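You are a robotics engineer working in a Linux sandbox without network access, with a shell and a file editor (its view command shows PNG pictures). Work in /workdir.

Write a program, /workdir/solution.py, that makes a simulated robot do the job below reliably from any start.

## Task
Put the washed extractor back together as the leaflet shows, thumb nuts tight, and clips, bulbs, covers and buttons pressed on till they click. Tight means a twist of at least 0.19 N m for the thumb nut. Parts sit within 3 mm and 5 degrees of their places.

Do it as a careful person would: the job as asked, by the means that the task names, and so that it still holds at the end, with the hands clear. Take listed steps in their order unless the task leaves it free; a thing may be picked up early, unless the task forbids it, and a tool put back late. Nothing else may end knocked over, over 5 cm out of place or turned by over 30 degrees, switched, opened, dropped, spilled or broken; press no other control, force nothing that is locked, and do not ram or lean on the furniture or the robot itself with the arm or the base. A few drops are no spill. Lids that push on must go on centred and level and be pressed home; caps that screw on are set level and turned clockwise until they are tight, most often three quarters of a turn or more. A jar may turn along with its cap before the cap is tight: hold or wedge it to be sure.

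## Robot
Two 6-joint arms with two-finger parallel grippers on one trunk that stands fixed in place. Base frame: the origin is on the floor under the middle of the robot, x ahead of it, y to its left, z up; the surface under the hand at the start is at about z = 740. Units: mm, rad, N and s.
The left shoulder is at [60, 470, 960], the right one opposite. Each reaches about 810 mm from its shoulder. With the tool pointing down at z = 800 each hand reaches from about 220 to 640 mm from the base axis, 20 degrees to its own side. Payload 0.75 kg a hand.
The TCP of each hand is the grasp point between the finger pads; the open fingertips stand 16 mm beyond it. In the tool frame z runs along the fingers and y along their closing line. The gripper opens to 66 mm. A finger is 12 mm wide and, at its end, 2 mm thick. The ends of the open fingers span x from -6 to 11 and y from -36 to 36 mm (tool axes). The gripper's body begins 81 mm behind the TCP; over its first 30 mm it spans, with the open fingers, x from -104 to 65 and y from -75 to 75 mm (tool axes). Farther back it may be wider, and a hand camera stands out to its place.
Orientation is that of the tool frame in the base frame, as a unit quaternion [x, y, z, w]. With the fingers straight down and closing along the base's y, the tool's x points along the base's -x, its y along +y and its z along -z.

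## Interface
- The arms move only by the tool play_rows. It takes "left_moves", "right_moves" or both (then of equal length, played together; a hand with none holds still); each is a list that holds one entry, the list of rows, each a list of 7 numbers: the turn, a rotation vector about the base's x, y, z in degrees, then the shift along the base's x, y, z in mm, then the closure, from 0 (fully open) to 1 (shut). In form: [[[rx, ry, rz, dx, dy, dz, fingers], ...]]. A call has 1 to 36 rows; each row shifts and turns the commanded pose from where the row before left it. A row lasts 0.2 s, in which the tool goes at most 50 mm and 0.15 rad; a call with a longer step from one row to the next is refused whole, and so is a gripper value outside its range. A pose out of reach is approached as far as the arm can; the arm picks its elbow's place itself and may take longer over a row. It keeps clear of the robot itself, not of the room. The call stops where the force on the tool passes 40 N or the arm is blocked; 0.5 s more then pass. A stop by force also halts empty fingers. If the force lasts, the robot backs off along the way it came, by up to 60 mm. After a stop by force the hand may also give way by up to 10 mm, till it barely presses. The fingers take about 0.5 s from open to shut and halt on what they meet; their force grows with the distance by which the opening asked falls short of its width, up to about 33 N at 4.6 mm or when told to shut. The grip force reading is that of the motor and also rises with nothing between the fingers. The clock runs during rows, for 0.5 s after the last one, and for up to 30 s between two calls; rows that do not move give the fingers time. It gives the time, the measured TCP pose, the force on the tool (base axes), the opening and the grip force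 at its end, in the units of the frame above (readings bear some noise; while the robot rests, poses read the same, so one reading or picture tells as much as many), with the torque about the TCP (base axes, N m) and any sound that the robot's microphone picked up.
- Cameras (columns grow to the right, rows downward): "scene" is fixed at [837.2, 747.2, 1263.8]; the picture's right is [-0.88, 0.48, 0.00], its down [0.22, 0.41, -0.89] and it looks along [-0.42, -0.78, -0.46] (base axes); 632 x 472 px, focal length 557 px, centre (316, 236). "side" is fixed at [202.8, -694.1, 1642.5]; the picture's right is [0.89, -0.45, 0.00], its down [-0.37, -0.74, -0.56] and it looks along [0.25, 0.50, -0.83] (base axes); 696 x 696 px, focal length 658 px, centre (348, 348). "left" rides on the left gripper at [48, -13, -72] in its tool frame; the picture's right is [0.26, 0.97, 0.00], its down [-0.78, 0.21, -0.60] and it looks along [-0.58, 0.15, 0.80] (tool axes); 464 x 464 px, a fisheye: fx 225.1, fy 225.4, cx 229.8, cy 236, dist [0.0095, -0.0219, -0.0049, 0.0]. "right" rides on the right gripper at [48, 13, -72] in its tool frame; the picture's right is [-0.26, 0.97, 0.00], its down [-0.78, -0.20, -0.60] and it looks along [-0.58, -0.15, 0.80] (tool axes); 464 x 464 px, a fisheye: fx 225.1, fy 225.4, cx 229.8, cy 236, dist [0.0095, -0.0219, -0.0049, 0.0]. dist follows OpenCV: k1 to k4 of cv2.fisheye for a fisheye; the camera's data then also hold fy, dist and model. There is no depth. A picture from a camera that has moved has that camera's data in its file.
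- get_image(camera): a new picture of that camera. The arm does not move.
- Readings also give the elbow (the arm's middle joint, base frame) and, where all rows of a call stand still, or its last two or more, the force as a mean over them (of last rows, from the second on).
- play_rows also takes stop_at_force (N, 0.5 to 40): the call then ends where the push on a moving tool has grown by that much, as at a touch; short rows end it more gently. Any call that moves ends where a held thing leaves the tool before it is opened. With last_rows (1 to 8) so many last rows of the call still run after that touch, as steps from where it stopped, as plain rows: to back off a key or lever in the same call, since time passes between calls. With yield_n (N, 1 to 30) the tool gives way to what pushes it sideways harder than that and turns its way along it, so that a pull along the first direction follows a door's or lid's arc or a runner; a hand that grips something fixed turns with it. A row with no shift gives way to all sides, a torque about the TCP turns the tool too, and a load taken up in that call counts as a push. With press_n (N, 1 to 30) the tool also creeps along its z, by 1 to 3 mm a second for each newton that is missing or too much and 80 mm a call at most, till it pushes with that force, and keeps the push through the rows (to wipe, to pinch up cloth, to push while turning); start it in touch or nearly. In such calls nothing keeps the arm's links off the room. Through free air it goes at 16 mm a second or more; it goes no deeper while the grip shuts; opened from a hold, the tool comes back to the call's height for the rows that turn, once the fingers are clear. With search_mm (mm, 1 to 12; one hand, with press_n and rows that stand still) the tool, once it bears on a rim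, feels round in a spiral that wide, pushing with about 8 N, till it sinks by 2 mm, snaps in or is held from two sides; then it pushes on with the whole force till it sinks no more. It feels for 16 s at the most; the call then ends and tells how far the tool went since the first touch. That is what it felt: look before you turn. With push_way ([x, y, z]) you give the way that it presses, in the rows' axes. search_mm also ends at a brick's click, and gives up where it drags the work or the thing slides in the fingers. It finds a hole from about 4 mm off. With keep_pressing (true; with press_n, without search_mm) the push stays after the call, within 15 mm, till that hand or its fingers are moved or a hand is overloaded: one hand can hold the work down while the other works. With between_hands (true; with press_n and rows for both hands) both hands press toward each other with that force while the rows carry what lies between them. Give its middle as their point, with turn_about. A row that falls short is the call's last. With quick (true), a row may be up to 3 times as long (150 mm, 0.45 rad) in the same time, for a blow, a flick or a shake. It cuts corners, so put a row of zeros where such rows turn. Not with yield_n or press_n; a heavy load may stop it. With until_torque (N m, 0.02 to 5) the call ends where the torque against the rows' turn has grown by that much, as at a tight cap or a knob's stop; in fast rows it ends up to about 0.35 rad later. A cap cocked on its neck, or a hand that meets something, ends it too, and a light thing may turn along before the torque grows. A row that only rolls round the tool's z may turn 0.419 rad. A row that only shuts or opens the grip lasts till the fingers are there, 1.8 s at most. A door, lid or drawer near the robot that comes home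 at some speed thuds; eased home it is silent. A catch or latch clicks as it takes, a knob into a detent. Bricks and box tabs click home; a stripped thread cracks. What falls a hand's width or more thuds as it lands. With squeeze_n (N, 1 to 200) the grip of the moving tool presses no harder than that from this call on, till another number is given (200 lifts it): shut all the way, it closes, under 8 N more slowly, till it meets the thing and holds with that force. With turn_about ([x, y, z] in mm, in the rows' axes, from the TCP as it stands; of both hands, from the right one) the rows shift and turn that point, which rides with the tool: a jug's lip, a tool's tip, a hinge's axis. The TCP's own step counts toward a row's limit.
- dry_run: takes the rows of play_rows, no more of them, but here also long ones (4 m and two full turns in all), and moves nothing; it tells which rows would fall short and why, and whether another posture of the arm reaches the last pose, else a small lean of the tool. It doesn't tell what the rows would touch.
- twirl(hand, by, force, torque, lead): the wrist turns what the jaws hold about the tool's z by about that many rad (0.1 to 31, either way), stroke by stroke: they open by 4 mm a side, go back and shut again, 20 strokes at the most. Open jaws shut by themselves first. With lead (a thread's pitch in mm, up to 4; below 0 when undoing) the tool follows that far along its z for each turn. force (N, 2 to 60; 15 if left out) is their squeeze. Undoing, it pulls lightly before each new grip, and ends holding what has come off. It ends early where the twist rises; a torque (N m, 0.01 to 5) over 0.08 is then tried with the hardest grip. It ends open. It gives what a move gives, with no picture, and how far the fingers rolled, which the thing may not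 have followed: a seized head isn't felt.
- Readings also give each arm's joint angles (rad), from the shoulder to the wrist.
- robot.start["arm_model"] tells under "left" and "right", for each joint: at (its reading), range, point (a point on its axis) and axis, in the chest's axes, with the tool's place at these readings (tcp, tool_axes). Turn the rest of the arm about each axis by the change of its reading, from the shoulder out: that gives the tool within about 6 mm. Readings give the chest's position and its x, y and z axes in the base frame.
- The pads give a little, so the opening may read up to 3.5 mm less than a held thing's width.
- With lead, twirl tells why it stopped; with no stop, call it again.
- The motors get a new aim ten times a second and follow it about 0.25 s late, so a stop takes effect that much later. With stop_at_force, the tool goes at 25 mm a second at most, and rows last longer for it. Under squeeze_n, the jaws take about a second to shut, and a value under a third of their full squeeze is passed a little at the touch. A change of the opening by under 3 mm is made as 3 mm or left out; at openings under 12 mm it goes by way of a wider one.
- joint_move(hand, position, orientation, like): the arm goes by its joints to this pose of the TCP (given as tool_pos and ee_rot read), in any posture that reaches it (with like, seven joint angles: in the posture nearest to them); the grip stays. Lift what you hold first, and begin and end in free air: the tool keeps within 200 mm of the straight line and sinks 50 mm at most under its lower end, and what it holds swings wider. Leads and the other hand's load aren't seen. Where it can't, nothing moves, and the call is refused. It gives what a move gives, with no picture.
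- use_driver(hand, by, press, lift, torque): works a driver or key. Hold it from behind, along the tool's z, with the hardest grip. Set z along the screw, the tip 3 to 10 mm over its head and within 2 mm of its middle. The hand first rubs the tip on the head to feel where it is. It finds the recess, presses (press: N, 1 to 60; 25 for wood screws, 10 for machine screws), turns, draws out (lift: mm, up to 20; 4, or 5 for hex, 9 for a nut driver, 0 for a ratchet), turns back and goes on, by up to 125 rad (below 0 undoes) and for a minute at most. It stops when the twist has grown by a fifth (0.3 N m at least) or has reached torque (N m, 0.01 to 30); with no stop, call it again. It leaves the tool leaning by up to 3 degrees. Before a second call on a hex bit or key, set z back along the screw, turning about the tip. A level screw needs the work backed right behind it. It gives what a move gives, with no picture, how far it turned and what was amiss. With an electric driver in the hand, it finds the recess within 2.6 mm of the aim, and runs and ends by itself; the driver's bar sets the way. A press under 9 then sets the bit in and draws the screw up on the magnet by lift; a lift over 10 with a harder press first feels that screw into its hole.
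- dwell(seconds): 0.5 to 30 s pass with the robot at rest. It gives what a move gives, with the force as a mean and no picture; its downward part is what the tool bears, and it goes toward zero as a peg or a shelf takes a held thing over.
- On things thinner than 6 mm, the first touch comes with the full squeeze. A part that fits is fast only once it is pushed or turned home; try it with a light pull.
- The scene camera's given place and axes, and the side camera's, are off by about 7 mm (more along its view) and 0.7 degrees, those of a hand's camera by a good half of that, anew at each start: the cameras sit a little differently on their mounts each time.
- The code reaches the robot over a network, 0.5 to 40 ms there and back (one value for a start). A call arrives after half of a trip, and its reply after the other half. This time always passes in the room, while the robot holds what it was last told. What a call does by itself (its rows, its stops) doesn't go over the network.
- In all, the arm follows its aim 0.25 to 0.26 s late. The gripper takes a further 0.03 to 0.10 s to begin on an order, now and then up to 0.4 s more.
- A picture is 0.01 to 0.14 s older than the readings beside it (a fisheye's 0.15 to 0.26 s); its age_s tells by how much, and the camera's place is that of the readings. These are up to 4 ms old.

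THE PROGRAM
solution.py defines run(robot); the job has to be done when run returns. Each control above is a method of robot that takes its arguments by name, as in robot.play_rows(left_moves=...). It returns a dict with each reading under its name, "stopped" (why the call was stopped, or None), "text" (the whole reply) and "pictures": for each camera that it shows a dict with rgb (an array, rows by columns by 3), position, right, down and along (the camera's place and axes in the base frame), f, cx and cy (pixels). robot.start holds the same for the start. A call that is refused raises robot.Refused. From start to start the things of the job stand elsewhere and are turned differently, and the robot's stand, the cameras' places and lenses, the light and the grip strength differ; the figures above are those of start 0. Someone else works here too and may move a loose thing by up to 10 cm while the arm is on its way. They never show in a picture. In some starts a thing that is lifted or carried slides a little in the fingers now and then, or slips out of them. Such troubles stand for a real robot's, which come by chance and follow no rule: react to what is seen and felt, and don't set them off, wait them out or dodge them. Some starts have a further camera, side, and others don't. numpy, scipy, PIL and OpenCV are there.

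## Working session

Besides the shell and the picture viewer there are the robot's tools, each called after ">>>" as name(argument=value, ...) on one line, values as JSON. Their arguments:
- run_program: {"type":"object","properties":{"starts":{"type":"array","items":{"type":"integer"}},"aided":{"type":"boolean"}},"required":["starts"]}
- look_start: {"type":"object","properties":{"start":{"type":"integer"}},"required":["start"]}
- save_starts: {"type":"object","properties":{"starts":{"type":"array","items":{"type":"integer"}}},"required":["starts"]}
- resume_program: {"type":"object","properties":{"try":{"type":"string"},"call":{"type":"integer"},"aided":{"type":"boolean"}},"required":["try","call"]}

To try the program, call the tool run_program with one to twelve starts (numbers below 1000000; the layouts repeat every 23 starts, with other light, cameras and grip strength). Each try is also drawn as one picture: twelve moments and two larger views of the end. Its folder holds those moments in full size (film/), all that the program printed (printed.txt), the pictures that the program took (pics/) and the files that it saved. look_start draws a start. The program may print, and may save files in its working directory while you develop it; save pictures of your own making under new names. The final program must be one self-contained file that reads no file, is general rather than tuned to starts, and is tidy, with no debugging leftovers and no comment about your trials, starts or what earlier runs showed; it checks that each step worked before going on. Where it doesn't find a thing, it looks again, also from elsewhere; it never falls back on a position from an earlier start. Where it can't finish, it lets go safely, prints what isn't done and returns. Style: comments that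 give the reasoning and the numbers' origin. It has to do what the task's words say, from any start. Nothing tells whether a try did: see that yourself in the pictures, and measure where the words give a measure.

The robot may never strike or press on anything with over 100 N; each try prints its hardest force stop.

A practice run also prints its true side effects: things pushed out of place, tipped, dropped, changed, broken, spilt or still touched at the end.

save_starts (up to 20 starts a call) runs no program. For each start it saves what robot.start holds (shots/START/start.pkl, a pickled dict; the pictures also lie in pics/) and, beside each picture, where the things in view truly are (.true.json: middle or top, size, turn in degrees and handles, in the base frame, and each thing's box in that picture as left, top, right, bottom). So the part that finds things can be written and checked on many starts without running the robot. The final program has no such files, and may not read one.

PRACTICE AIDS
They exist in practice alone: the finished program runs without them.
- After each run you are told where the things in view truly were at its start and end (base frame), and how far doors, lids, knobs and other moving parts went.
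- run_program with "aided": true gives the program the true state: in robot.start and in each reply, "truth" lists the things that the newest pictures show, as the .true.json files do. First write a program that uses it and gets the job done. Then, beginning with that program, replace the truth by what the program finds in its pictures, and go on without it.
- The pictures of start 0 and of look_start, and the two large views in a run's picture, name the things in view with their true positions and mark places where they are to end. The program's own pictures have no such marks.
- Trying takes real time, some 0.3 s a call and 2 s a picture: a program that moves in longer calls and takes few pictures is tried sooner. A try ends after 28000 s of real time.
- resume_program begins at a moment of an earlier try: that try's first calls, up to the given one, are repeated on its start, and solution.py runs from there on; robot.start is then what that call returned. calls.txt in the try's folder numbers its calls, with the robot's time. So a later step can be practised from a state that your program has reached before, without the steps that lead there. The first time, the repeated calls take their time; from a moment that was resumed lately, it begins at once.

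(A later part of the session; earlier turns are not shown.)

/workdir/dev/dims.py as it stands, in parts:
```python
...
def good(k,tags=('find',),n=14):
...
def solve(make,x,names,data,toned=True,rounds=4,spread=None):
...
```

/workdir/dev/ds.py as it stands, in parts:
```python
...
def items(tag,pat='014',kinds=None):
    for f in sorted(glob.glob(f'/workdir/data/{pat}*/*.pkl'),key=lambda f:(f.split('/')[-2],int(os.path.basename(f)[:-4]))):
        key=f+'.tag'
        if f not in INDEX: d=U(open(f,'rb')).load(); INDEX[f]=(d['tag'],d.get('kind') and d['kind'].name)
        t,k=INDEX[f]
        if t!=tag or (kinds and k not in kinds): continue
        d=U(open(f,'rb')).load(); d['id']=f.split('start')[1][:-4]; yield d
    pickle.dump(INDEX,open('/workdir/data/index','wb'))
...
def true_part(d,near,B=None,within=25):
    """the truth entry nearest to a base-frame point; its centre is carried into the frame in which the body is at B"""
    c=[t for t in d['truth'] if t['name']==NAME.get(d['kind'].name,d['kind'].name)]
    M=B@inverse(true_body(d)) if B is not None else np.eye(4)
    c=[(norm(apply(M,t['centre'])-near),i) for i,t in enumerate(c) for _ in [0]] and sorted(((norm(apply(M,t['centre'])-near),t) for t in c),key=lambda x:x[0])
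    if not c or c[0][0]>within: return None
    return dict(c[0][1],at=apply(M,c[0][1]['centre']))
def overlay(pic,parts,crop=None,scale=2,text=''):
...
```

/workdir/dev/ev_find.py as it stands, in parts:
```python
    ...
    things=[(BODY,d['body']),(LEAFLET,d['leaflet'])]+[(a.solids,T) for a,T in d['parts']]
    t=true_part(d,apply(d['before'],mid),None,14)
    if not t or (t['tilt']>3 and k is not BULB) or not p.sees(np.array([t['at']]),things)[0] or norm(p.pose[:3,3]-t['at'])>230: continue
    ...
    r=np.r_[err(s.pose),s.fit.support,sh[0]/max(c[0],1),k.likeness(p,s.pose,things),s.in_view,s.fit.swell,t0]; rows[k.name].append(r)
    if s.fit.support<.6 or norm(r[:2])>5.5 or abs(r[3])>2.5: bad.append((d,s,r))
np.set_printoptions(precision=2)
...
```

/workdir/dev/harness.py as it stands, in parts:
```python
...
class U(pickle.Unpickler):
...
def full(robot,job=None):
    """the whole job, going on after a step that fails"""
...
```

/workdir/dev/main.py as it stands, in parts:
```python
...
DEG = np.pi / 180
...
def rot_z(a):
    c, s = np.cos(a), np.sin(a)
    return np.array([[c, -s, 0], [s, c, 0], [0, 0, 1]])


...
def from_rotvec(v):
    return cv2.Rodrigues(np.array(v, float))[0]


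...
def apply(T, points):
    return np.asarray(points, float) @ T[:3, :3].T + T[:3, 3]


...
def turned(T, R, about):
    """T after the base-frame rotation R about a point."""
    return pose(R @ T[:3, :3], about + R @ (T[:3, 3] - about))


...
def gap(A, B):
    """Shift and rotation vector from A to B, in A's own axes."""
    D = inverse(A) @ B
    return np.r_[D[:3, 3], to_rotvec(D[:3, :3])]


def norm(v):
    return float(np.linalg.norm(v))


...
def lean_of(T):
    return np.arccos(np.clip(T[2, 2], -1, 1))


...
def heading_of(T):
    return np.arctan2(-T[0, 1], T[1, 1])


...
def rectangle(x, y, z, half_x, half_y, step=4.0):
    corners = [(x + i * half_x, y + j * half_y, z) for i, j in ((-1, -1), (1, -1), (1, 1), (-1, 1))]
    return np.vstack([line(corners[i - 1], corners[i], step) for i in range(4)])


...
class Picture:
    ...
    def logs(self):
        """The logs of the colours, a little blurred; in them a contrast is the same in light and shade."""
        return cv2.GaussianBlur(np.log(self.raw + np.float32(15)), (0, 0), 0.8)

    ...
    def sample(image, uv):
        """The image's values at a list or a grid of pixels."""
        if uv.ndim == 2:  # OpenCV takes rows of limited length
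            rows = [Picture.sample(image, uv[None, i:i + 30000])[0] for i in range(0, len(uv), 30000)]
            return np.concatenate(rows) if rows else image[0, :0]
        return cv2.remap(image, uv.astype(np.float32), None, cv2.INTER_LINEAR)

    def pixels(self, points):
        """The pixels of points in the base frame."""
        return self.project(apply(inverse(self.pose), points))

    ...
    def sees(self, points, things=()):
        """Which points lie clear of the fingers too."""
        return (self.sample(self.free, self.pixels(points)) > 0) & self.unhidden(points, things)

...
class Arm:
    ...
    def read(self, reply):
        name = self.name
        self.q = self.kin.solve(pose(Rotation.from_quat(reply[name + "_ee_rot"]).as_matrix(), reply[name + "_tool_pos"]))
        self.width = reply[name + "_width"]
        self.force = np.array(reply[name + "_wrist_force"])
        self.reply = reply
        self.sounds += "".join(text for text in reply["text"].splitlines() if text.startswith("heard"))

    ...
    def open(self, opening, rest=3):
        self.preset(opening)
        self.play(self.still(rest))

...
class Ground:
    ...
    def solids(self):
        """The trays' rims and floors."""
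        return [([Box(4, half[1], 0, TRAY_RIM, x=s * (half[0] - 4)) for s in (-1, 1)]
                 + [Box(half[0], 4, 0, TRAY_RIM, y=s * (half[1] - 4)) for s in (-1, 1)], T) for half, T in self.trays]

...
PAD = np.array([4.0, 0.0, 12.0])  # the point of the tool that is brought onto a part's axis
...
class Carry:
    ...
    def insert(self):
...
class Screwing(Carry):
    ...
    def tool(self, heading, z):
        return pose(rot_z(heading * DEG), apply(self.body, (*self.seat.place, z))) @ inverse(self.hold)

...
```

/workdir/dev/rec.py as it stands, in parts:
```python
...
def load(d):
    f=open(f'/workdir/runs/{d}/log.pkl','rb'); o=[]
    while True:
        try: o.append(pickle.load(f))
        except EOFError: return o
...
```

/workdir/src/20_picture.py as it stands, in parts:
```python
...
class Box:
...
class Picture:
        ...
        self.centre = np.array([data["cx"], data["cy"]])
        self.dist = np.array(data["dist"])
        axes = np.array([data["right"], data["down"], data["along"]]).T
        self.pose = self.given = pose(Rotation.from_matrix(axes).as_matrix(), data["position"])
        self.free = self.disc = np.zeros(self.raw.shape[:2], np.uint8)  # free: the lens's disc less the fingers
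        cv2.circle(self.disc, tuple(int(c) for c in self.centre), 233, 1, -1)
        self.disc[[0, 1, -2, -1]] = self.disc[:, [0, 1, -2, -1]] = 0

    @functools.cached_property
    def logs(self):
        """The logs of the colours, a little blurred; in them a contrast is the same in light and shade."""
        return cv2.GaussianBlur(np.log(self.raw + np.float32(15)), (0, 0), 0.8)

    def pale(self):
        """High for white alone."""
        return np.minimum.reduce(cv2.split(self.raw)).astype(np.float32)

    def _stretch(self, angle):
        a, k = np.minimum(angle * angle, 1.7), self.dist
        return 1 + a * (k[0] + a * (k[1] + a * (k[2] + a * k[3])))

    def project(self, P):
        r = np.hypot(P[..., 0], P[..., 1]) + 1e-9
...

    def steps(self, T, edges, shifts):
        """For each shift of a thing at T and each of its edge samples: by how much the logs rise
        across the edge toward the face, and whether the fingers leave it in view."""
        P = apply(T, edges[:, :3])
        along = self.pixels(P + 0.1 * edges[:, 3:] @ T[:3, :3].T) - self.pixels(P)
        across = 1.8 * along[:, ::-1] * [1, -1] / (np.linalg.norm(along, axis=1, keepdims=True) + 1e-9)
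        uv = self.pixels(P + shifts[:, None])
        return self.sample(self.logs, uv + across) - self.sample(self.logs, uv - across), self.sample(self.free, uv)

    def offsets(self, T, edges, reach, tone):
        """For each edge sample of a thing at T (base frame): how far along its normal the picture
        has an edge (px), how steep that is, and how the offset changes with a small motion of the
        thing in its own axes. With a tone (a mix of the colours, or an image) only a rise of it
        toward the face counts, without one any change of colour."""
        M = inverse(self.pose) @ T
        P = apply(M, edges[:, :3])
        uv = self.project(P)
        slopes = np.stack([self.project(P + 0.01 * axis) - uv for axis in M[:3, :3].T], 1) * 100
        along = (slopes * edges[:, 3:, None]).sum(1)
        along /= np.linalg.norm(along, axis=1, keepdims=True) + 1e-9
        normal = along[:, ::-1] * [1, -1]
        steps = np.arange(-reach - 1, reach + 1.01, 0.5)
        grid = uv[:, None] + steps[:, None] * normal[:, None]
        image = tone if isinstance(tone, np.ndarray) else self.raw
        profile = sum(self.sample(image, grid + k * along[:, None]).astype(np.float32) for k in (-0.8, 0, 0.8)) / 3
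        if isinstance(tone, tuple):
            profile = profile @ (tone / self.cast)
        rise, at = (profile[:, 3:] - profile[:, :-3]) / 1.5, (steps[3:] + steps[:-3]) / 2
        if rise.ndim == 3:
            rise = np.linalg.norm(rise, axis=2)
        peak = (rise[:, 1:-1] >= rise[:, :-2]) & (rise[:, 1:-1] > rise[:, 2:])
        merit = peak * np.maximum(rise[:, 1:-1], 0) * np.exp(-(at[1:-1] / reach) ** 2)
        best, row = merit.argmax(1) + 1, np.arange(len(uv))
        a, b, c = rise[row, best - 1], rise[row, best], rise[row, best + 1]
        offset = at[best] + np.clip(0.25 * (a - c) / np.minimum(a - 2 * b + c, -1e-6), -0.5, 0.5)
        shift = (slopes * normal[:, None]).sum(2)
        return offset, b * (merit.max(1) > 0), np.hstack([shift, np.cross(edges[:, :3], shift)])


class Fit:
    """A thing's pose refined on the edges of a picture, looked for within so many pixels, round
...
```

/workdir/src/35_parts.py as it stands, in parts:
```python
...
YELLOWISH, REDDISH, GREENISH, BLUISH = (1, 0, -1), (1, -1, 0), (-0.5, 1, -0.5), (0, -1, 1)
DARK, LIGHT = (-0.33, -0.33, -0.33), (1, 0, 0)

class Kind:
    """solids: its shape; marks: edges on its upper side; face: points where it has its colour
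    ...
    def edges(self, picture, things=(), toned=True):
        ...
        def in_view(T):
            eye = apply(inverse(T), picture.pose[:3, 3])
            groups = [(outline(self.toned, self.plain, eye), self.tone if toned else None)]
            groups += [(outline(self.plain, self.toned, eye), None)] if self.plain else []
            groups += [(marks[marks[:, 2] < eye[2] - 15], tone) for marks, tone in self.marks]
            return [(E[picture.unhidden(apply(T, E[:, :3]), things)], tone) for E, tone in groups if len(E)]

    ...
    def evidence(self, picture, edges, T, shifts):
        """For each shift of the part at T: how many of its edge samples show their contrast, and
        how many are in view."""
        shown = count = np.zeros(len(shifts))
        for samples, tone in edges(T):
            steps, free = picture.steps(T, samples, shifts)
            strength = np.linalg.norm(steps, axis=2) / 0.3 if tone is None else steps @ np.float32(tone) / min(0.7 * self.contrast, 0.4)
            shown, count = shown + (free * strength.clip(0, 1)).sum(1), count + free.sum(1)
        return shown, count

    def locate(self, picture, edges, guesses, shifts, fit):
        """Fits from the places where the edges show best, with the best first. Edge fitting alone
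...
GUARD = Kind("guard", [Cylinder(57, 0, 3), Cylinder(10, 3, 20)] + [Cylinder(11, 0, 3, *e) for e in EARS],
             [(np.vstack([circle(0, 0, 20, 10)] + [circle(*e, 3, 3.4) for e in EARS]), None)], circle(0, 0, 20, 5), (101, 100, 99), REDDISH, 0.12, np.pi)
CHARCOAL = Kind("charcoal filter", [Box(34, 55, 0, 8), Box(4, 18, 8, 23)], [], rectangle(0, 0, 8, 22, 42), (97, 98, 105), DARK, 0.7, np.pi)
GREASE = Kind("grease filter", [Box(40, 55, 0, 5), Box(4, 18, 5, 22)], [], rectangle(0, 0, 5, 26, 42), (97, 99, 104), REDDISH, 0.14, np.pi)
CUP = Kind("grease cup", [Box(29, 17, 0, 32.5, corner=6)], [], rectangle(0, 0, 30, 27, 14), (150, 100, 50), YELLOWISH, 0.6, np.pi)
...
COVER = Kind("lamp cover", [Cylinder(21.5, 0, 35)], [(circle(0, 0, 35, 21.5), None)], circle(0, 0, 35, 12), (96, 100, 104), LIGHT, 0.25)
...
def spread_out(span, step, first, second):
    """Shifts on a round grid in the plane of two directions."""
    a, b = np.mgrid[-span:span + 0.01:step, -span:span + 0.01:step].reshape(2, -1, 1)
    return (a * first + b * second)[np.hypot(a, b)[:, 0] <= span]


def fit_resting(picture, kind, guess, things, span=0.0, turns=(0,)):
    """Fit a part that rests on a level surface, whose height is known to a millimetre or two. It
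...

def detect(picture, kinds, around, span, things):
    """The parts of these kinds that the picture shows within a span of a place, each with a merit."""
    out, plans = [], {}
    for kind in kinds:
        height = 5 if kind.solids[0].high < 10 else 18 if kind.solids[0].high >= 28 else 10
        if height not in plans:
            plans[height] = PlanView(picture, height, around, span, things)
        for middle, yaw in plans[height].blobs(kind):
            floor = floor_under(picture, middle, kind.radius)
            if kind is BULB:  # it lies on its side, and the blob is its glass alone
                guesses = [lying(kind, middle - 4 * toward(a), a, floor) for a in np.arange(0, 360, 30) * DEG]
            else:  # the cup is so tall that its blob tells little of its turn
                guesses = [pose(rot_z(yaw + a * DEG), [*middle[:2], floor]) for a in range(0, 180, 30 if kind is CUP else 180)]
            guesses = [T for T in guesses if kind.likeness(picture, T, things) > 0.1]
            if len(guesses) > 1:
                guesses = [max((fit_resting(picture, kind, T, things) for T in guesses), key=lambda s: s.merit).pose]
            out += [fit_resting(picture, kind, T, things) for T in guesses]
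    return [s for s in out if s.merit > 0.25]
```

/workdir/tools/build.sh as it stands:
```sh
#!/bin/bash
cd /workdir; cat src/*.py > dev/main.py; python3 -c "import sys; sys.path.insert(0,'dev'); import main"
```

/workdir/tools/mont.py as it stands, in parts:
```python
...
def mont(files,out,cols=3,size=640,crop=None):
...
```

View /workdir/v/m1.png

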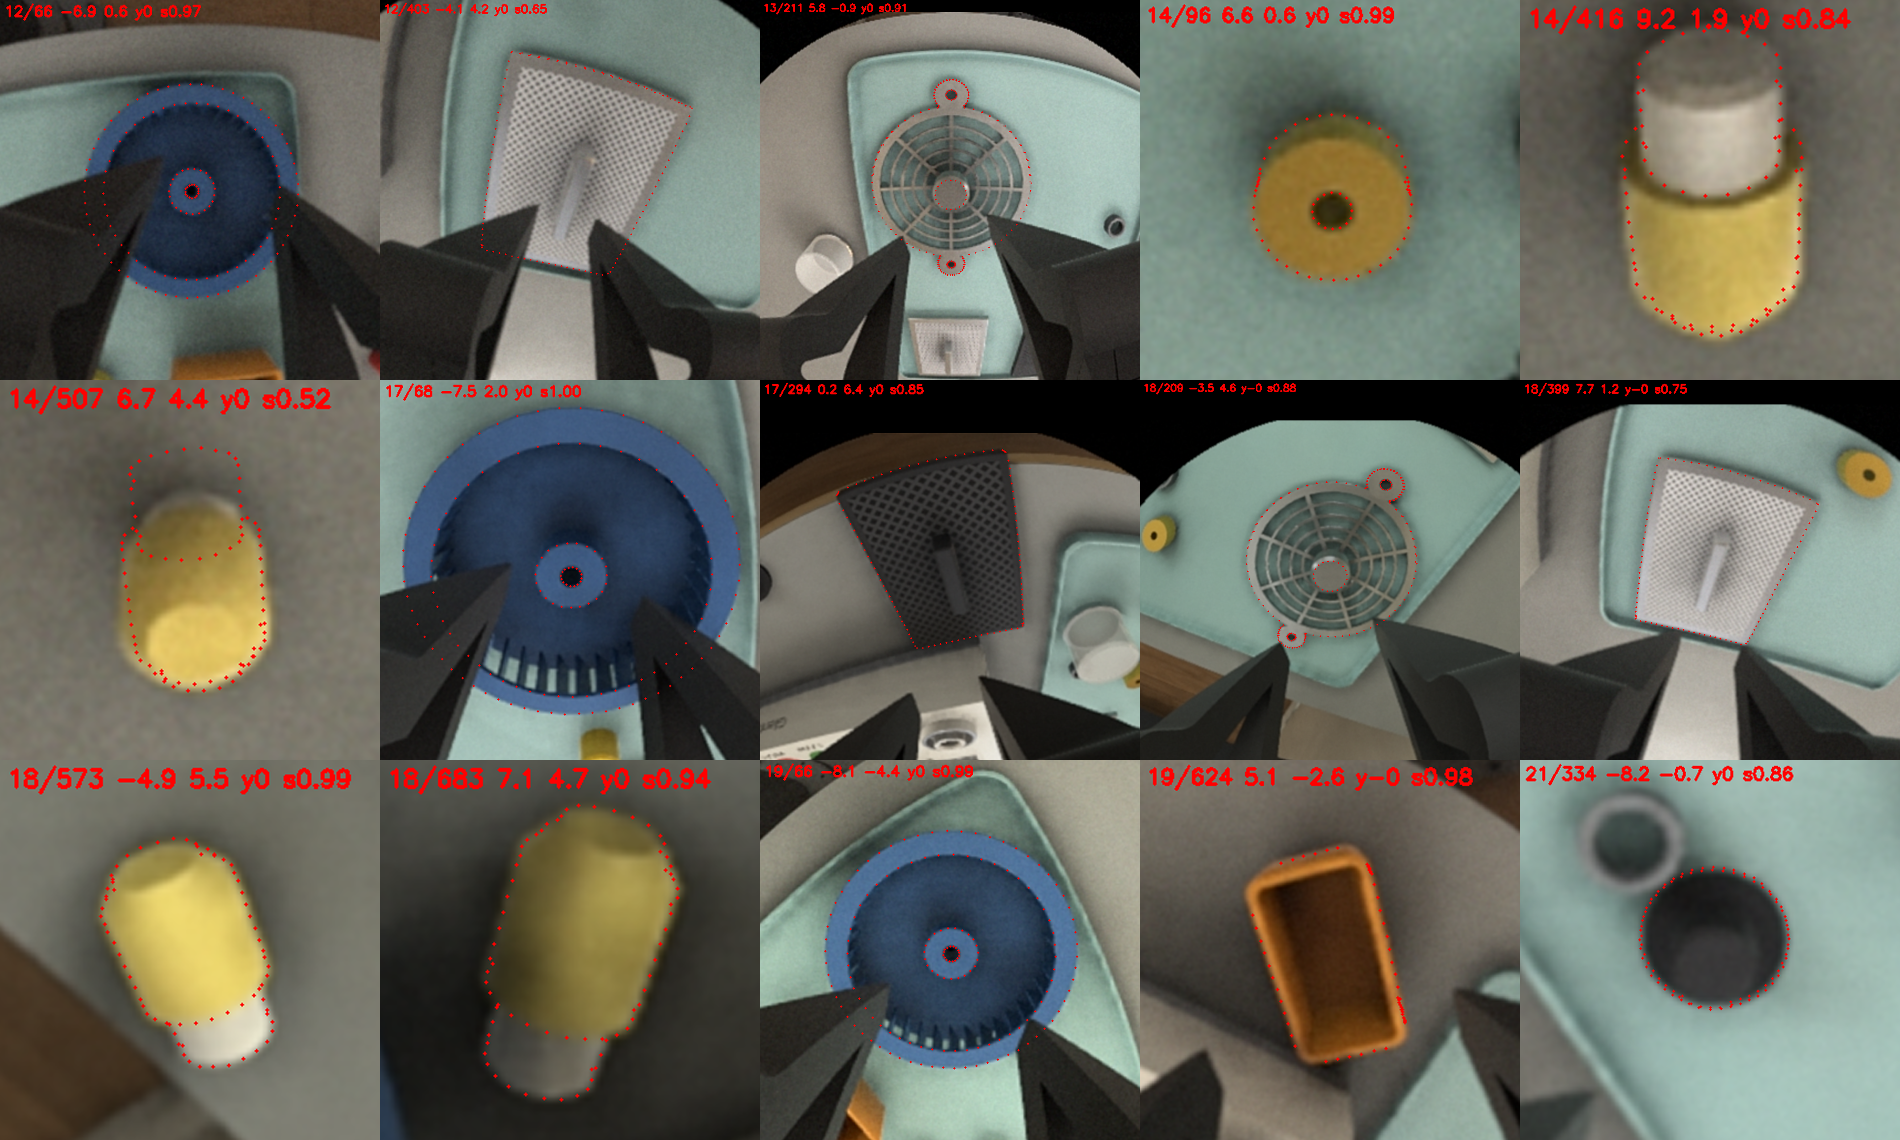

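```bash
cd /workdir; sed -i "s/t=true_part(d,apply(d\['before'\],mid),None,14)/t=true_part(d,apply(d['before'],mid),d['body'],14)/; s/if s.fit.support<.6 or norm(r\[:2\])>5.5 or abs(r\[3\])>2.5/if s.fit.support<.66 or norm(r[:2])>8 or abs(r[3])>2.5/" dev/ev_find.py; python dev/ev_find.py
```

```text
impeller 34 err [-0.08 -0.01 -0.44  0.  ] [1.98 1.47 0.85 0.  ] p5 sup,ev,like,view [0.9  0.98 0.97 0.66] swell 0.01 0.09 t 0.02
thumb nut 48 err [-0.24  0.29 -0.3   0.  ] [1.46 1.45 0.7  0.  ] p5 sup,ev,like,view [0.9  1.   0.89 1.  ] swell 0.05 0.07 t 0.02
guard 39 err [ 0.18 -0.36  0.48  0.07] [2.8  1.51 0.88 0.43] p5 sup,ev,like,view [0.8  0.76 0.33 0.74] swell 0.07 0.07 t 0.08
charcoal  104 err [ 0.01 -0.19  0.3   0.02] [2.87 2.26 1.24 0.55] p5 sup,ev,like,view [0.74 0.71 0.86 0.69] swell -0.01 0.12 t 0.05
grease fi 59 err [-0.2   0.04  0.18 -0.09] [2.26 1.53 0.87 0.54] p5 sup,ev,like,view [0.65 0.96 0.94 0.72] swell -0.02 0.11 t 0.05
clip 40 err [-0.24 -0.66 -0.89  0.  ] [1.67 1.47 0.8  0.  ] p5 sup,ev,like,view [0.74 0.92 0.91 1.  ] swell -0.02 0.13 t 0.02
bulb 101 err [ 0.6  -0.28 -1.06  0.  ] [3.32 2.01 1.58 0.  ] p5 sup,ev,like,view [0.52 0.8  0.83 1.  ] swell 0.01 0.15 t 0.08
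lamp cove 18 err [ 2.38  2.17 -1.47  0.  ] [1.81 2.18 0.88 0.  ] p5 sup,ev,like,view [0.81 0.97 0.98 1.  ] swell -0.05 0.14 t 0.02
grease cu 47 err [-0.7  -0.45  0.11  0.17] [2.42 1.65 1.81 0.77] p5 sup,ev,like,view [0.83 0.94 0.47 1.  ] swell 0.17 0.29 t 0.04
33
```

View /workdir/v/m1.png

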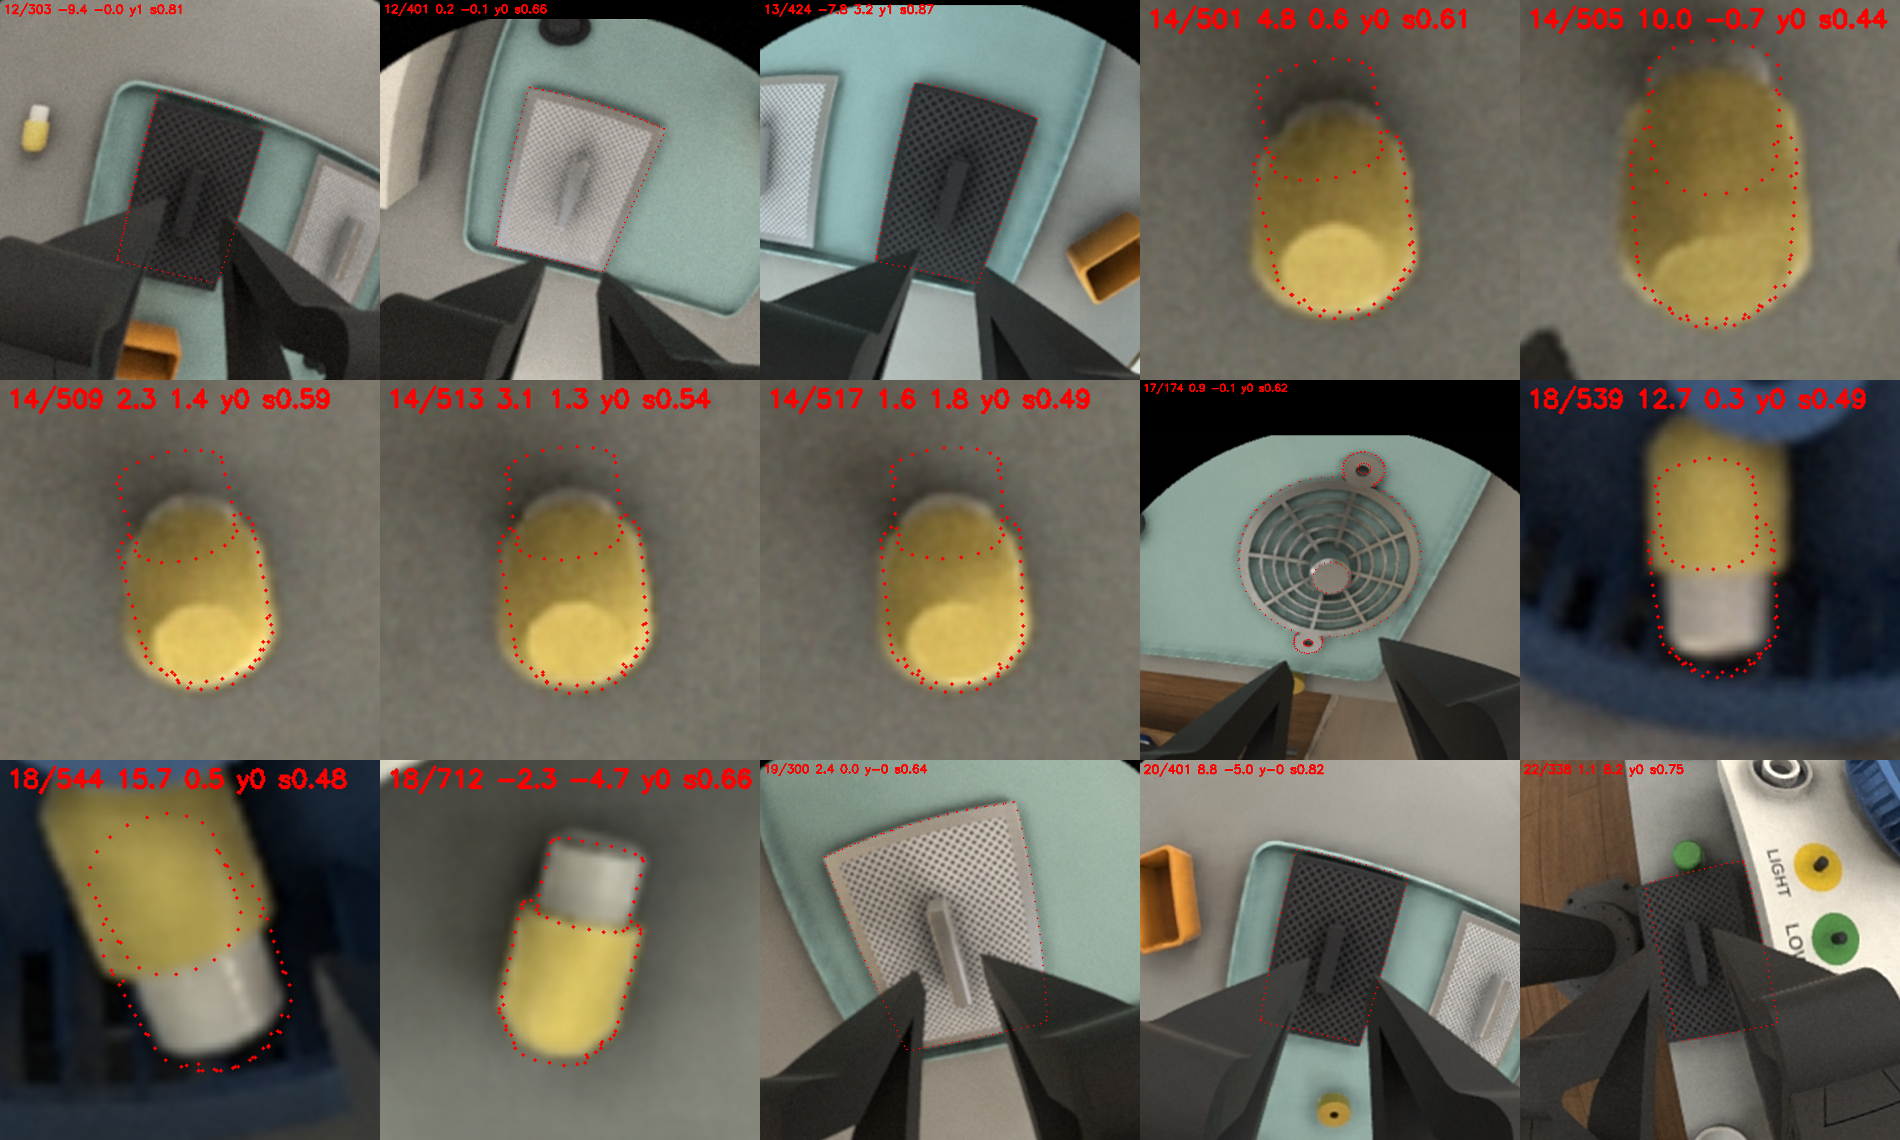

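```bash
cd /workdir; cat > /tmp/a.py <<'E'
import sys; sys.path.insert(0,'/workdir/dev')
from ds import *
def get(i): s,n=i.split('/'); d=U(open(f'/workdir/data/014_start{s}/{n}.pkl','rb')).load(); d['id']=i; return d
L=[get('12/303'),get('20/401'),get('12/401')]+list(items('sight',kinds=['charcoal filter']))[3::50][:2]+list(items('sight',kinds=['grease filter']))[3::30][:3]
ims=[]
for d in L:
    p=d['picture']; g=p.logs.mean(2)
    e=np.sqrt(np.maximum(cv2.cornerMinEigenVal(g,5,3),0)); e=cv2.GaussianBlur(e,(0,0),1.2)
    P=apply(d['result'],rectangle(0,0,6,22,40)[:,:3]); print(d['id'],np.percentile(p.sample(e,p.pixels(P[p.sees(P)])),[10,50,90])*1000)
    ims.append(np.vstack([p.raw[:300,50:420,::-1],cv2.cvtColor(np.clip(np.sqrt(e/.06)*255,0,255).astype(np.uint8),cv2.COLOR_GRAY2BGR)[:300,50:420]]))
mont(ims,'/workdir/v/m1.png',4,460)
E
python /tmp/a.py
```

```text
12/303 [63.9 74.5 86. ]
20/401 [103.4 121.9 126.1]
12/401 [11.  18.4 29.1]
12/314 [ 92.  103.9 141.8]
20/330 [ 81.6 104.4 136.8]
12/434 [165.9 185.9 196.4]
19/308 [ 90.  126.7 138.9]
31/732 [134.7 152.3 162.9]
```

View /workdir/v/m1.png

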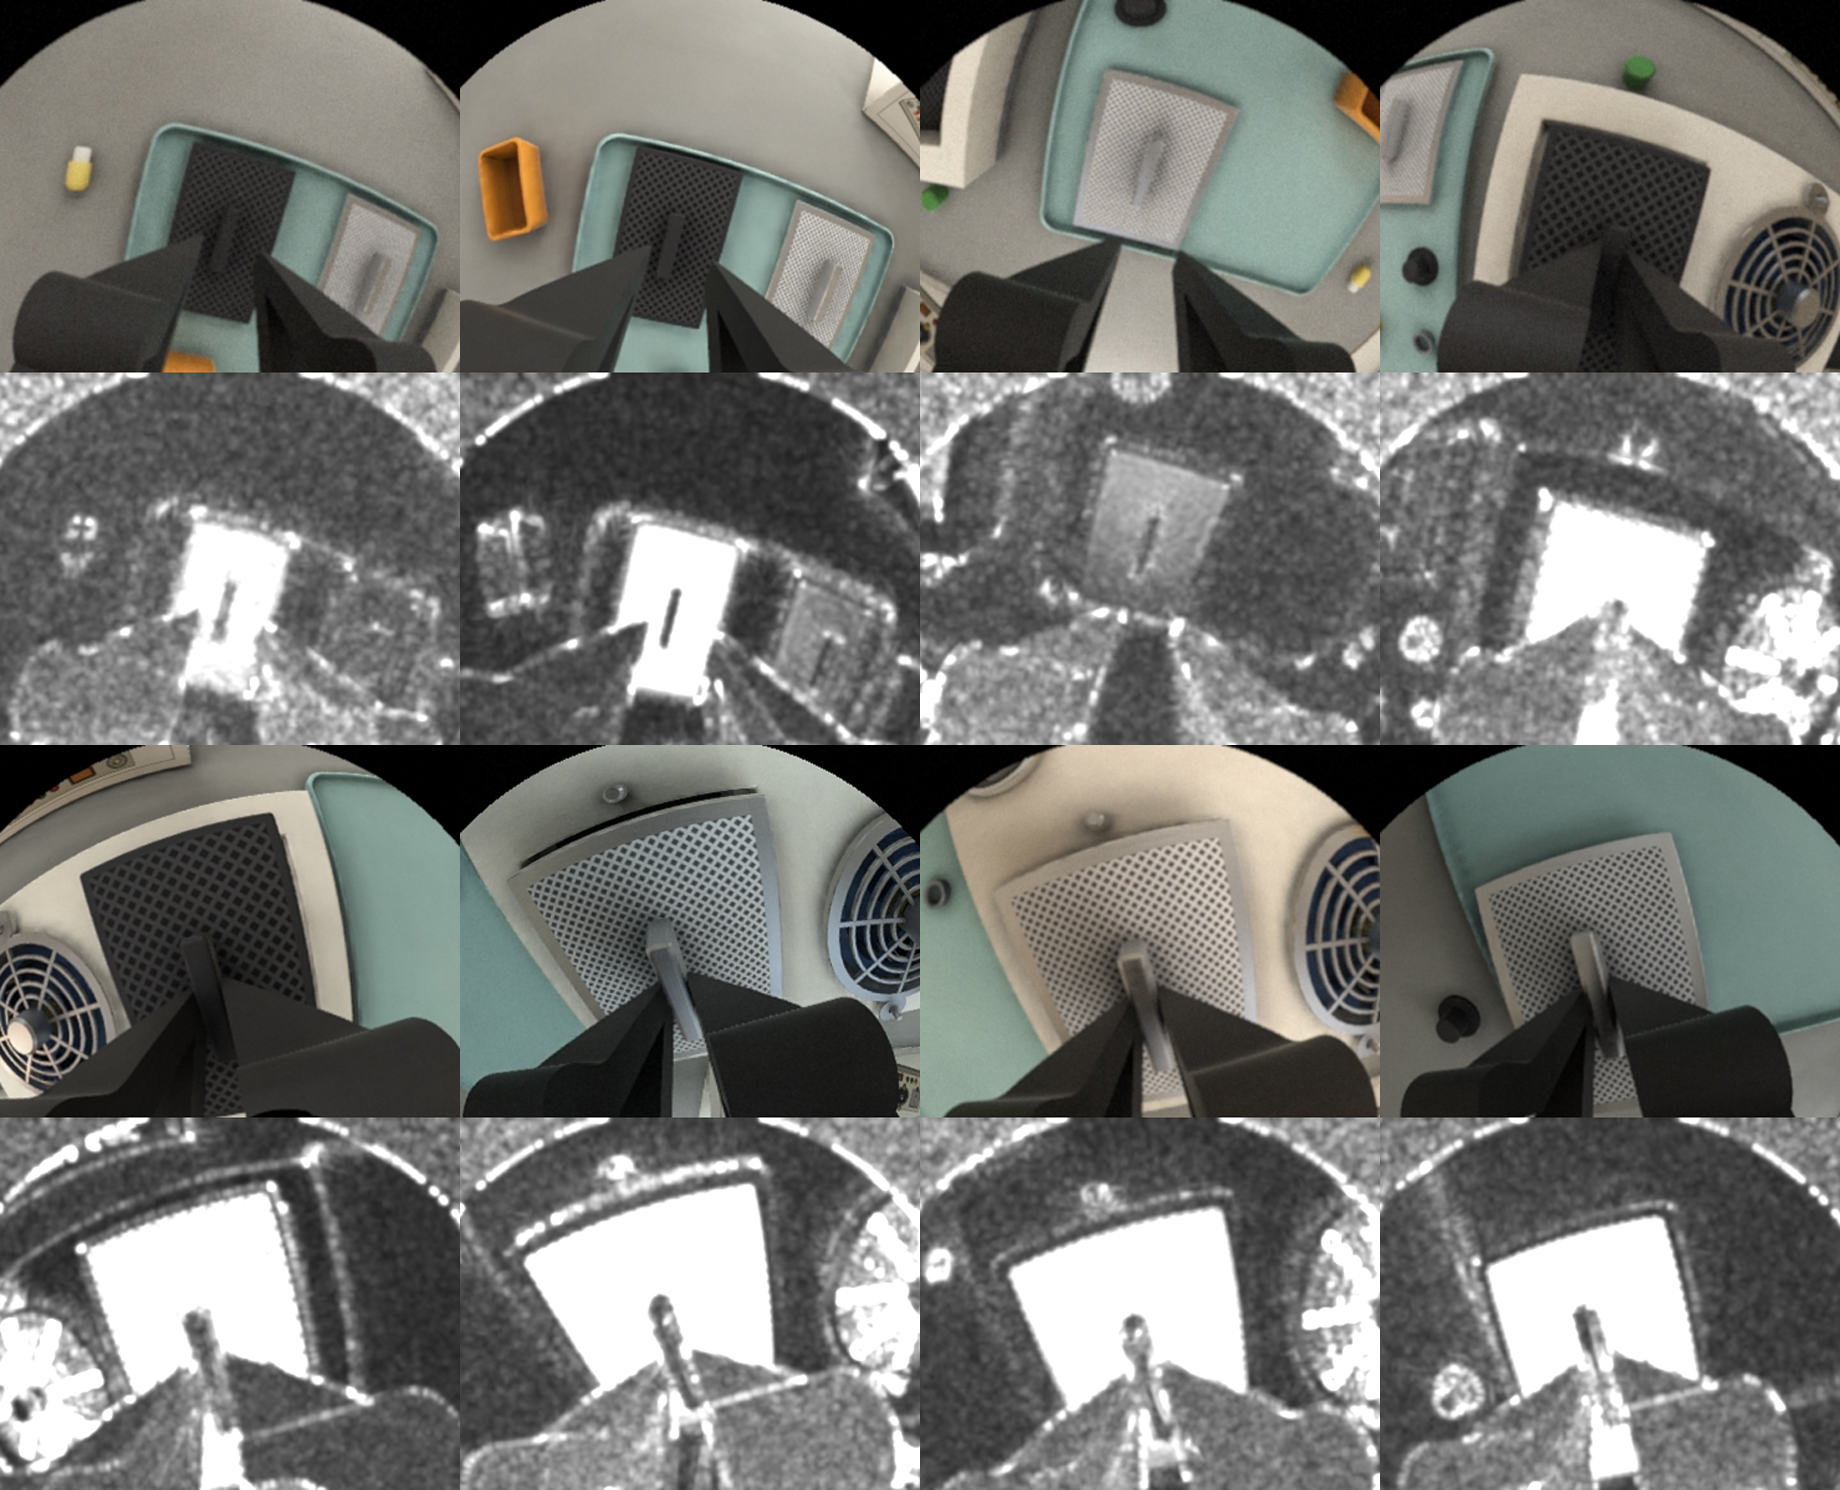

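```bash
cd /workdir; python - <<'E'
p='src/20_picture.py'; s=open(p).read()
a=s.index('    def pale(self):')
s=s[:a]+'''    @functools.cached_property
    def texture(self):
        """Near 100 on a mesh, which varies in two directions at once; low on faces and straight edges."""
        both = cv2.GaussianBlur(np.sqrt(cv2.cornerMinEigenVal(self.logs.mean(2), 5, 3).clip(0)), (0, 0), 1.0)
        return 100 * both / (cv2.blur(cv2.dilate(both, np.ones((21, 21))), (9, 9)) + 0.008)

'''+s[a:]
a=s.index('    def steps(self'); b=s.index('    def offsets(self')
s=s[:a]+'''    def strengths(self, T, edges, shifts, tone, contrast):
        """For each shift of a thing at T and each of its edge samples: how much of its contrast
        the picture has there (0 to 1), and whether the fingers leave it in view."""
        P = apply(T, edges[:, :3])
        along = self.pixels(P + 0.1 * edges[:, 3:] @ T[:3, :3].T) - self.pixels(P)
        across = 1.8 * along[:, ::-1] * [1, -1] / (np.linalg.norm(along, axis=1, keepdims=True) + 1e-9)
        uv, image = self.pixels(P + shifts[:, None]), tone if isinstance(tone, np.ndarray) else self.logs
        step = self.sample(image, uv + across) - self.sample(image, uv - across)
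        if step.ndim == 2:
            strength = step / 25
        else:
            strength = np.linalg.norm(step, axis=2) / 0.3 if tone is None else step @ np.float32(tone) / min(0.7 * contrast, 0.4)
        return strength.clip(0, 1), self.sample(self.free, uv)

'''+s[b:]
open(p,'w').write(s)
p='src/35_parts.py'; s=open(p).read()
s=s.replace('''            steps, free = picture.steps(T, samples, shifts)
            strength = np.linalg.norm(steps, axis=2) / 0.3 if tone is None else steps @ np.float32(tone) / min(0.7 * self.contrast, 0.4)
            shown, count = shown + (free * strength.clip(0, 1)).sum(1), count + free.sum(1)''','''            strength, free = picture.strengths(T, samples, shifts, tone, self.contrast)
            shown, count = shown + (free * strength).sum(1), count + free.sum(1)''')
s=s.replace("eye[2] - 15], tone) for marks","eye[2] - 15], picture.texture if tone is MESH else tone) for marks")
s=s.replace("DARK, LIGHT = (-0.33, -0.33, -0.33), (1, 0, 0)","DARK, LIGHT, MESH = (-0.33, -0.33, -0.33), (1, 0, 0), \"mesh\"")
s=s.replace("Box(4, 18, 8, 23)], [],","Box(4, 19.5, 8, 23)], [(rectangle(0, 0, 8, 30, 51), MESH)],")
s=s.replace("Box(4, 18, 5, 22)], [],","Box(4, 22, 5, 22)], [(rectangle(0, 0, 5, 35, 50), MESH)],")
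a=s.index('def detect')
s=s[:a]+'''def fit_held(picture, kind, guess, pad):
    """Fit a part between the pads. It can slide there and pivot about their closing line, but
    hardly move otherwise; it is taken to have stayed as it was unless the picture says it hasn't."""
    edges, axes = kind.edges(picture, (), kind not in (COVER, GUARD, GREASE)), picture.tool[:3, :3]

    def fit(T, slide=3.0, pivot=4.0):
        return Fit(picture, T, edges, (4, 3, 2, 2), T, [slide, 0.7, slide, 0.7 * DEG, pivot * DEG, 1.2 * DEG], axes, doubt=0.3)

    still = fit(guess, 1.0, 1.0)
    if still.support > 0.88:
        return still
    pivots = [turned(guess, from_rotvec(axes[:, 1] * a * DEG), pad) for a in np.arange(-48, 49, 4 if kind.radius > 25 else 8)]
    moved = kind.locate(picture, edges, pivots, spread_out(10.5, 1.5, axes[:, 0], axes[:, 2]), fit)[0]
    return moved if moved.support > still.support + 0.08 else still


'''+s[a:]
open(p,'w').write(s)
E
bash tools/build.sh
cat > /tmp/a.py <<'E'
import sys; sys.path.insert(0,'/workdir/dev')
from dims import *
for name,K,h in(('charcoal filter',CHARCOAL,8),('grease filter',GREASE,5)):
    D=good(name,n=20)
    for d in D: d['result']=fit_resting(d['picture'],K,d['result'],[],9,(-3,0,3)).pose
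    k,P_=solve(lambda mx,my,hx,h:Kind('c',[Box(hx,55,0,h),K.solids[1]],[(rectangle(0,0,h,mx,my),MESH)],K.face,K.colour,K.tone,K.contrast,np.pi),[K.solids[0].half[0]-4.5,50.5,K.solids[0].half[0],h],'mx my hx h',D,rounds=5)
E
python /tmp/a.py
```

```text
{'mx': 29.02, 'my': 51.83, 'hx': 34.0, 'h': 7.98} 0.965
true distance / fitted, %: 0.38 1.19
{'mx': 34.0, 'my': 49.18, 'hx': 39.65, 'h': 4.62} 1.033
true distance / fitted, %: 1.76 1.35
```

```bash
cd /workdir; sed -i 's/rectangle(0, 0, 8, 30, 51), MESH/rectangle(0, 0, 8, 29.3, 50.5), MESH/; s/rectangle(0, 0, 5, 35, 50), MESH/rectangle(0, 0, 5, 34.7, 49.9), MESH/' src/35_parts.py; bash tools/build.sh
cat > dev/ev_held.py <<'E'
import sys; sys.path.insert(0,'/workdir/dev')
from ds import *
rows=collections.defaultdict(list); bad=[]; keep=[]
for d in items('sight',kinds=sys.argv[1:] or None):
    k,p=d['kind'],d['picture']; mid=(0,0,k.height/2); guess=p.tool@d['hold']
    if not d['seat']: continue
    t=true_part(d,apply(guess,mid),d['seen_body'],22)
    t0=time.time(); f=fit_held(p,k,guess,apply(p.tool,PAD)); t0=time.time()-t0
    e=rot_z(-heading_of(p.tool))@(apply(f.pose,mid)-t['at']) if t else np.full(3,np.nan)
    r=np.r_[e,lean_of(f.pose)/DEG-t['tilt'] if t else np.nan,f.support,f.swell,t0,norm(gap(guess,f.pose)[:3])]; rows[k.name].append(r)
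    if f.support<.6 or norm(r[:2])>2.6 or abs(r[3])>4: bad.append((d,f,r))
    elif t: keep.append((d,f,t))
np.set_printoptions(precision=2)
for k,v in rows.items():
    v=np.array(v); print(k[:9],len(v),'err',np.nanmedian(v[:,:4],0),np.nanmedian(abs(v[:,:4]-np.nanmedian(v[:,:4],0)),0)*1.48,'sup',np.percentile(v[:,4],[5,25,50]),'swell',v[:,5].mean().round(2),v[:,5].std().round(2),'t',v[:,6].mean().round(2),'moved',np.percentile(v[:,7],[50,90]))
print(len(bad),collections.Counter(d['kind'].name for d,f,r in bad))
bad=bad[::max(1,len(bad)//15)][:15]
if bad: mont([overlay(d['picture'],[(d['kind'],f.pose)],crop=int(50+5*d['kind'].radius),scale=2 if d['kind'].radius>30 else 4,text=d['id']+' %.1f %.1f z%.1f t%.0f s%.2f'%tuple(r[:5])) for d,f,r in bad],'/workdir/v/m1.png',5,380)
E
python dev/ev_held.py
```

```text
impeller 25 err [-0.01  0.3   0.29  0.06] [1.24 0.73 0.66 0.48] sup [0.87 0.9  0.92] swell -0.16 0.07 t 0.02 moved [0.37 1.46]
thumb nut 48 err [ 0.49  0.03  0.08 -0.17] [0.82 0.76 0.65 0.63] sup [0.89 0.98 1.  ] swell 0.03 0.12 t 0.0 moved [0.96 2.21]
guard 27 err [-0.11  0.01  1.54 -0.21] [0.92 1.17 0.72 0.39] sup [0.44 0.74 0.8 ] swell -0.04 0.1 t 0.07 moved [0.43 1.95]
charcoal  123 err [-0.26 -0.18  0.44 -0.24] [1.96 0.94 0.94 0.73] sup [0.43 0.51 0.59] swell -0.03 0.08 t 0.08 moved [ 3.42 11.04]
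grease fi 83 err [-0.31  0.09  0.62  0.09] [1.39 0.91 1.13 0.95] sup [0.59 0.65 0.7 ] swell -0.02 0.1 t 0.09 moved [1.43 6.63]
clip 36 err [ 0.6  -0.11 -1.67 -0.27] [1.12 0.88 1.08 0.67] sup [0.73 0.76 0.79] swell 0.0 0.07 t 0.02 moved [0.5  1.79]
bulb 72 err [-0.66 -0.06 -1.67 -0.48] [2.54 1.1  1.68 0.9 ] sup [0.59 0.74 0.8 ] swell -0.11 0.2 t 0.04 moved [1.24 6.48]
lamp cove 36 err [ 0.97  0.95 -1.48  0.05] [1.93 1.29 2.19 0.68] sup [0.68 0.76 0.82] swell -0.03 0.12 t 0.04 moved [1.03 2.78]
grease cu 51 err [ 0.2  -0.08  0.07 -0.63] [1.93 0.96 2.58 6.64] sup [0.72 0.79 0.84] swell 0.02 0.11 t 0.04 moved [ 3.54 13.48]
red butto 18 err [nan nan nan nan] [nan nan nan nan] sup [0.63 0.72 0.77] swell 0.03 0.1 t 0.02 moved [ 0.85 13.18]
yellow bu 18 err [nan nan nan nan] [nan nan nan nan] sup [0.62 0.71 0.77] swell 0.02 0.11 t 0.02 moved [ 2.17 13.63]
green but 12 err [nan nan nan nan] [nan nan nan nan] sup [0.53 0.58 0.68] swell 0.02 0.05 t 0.02 moved [0.48 1.09]
190 Counter({'charcoal filter': 81, 'bulb': 30, 'grease cup': 30, 'grease filter': 24, 'guard': 8, 'lamp cover': 7, 'green button': 4, 'clip': 3, 'impeller': 2, 'thumb nut': 1})/workdir/dev/ev_held.py:15: RuntimeWarning: All-NaN slice encountered
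  v=np.array(v); print(k[:9],len(v),'err',np.nanmedian(v[:,:4],0),np.nanmedian(abs(v[:,:4]-np.nanmedian(v[:,:4],0)),0)*1.48,'sup',np.percentile(v[:,4],[5,25,50]),'swell',v[:,5].mean().round(2),v[:,5].std().round(2),'t',v[:,6].mean().round(2),'moved',np.percentile(v[:,7],[50,90]))
```

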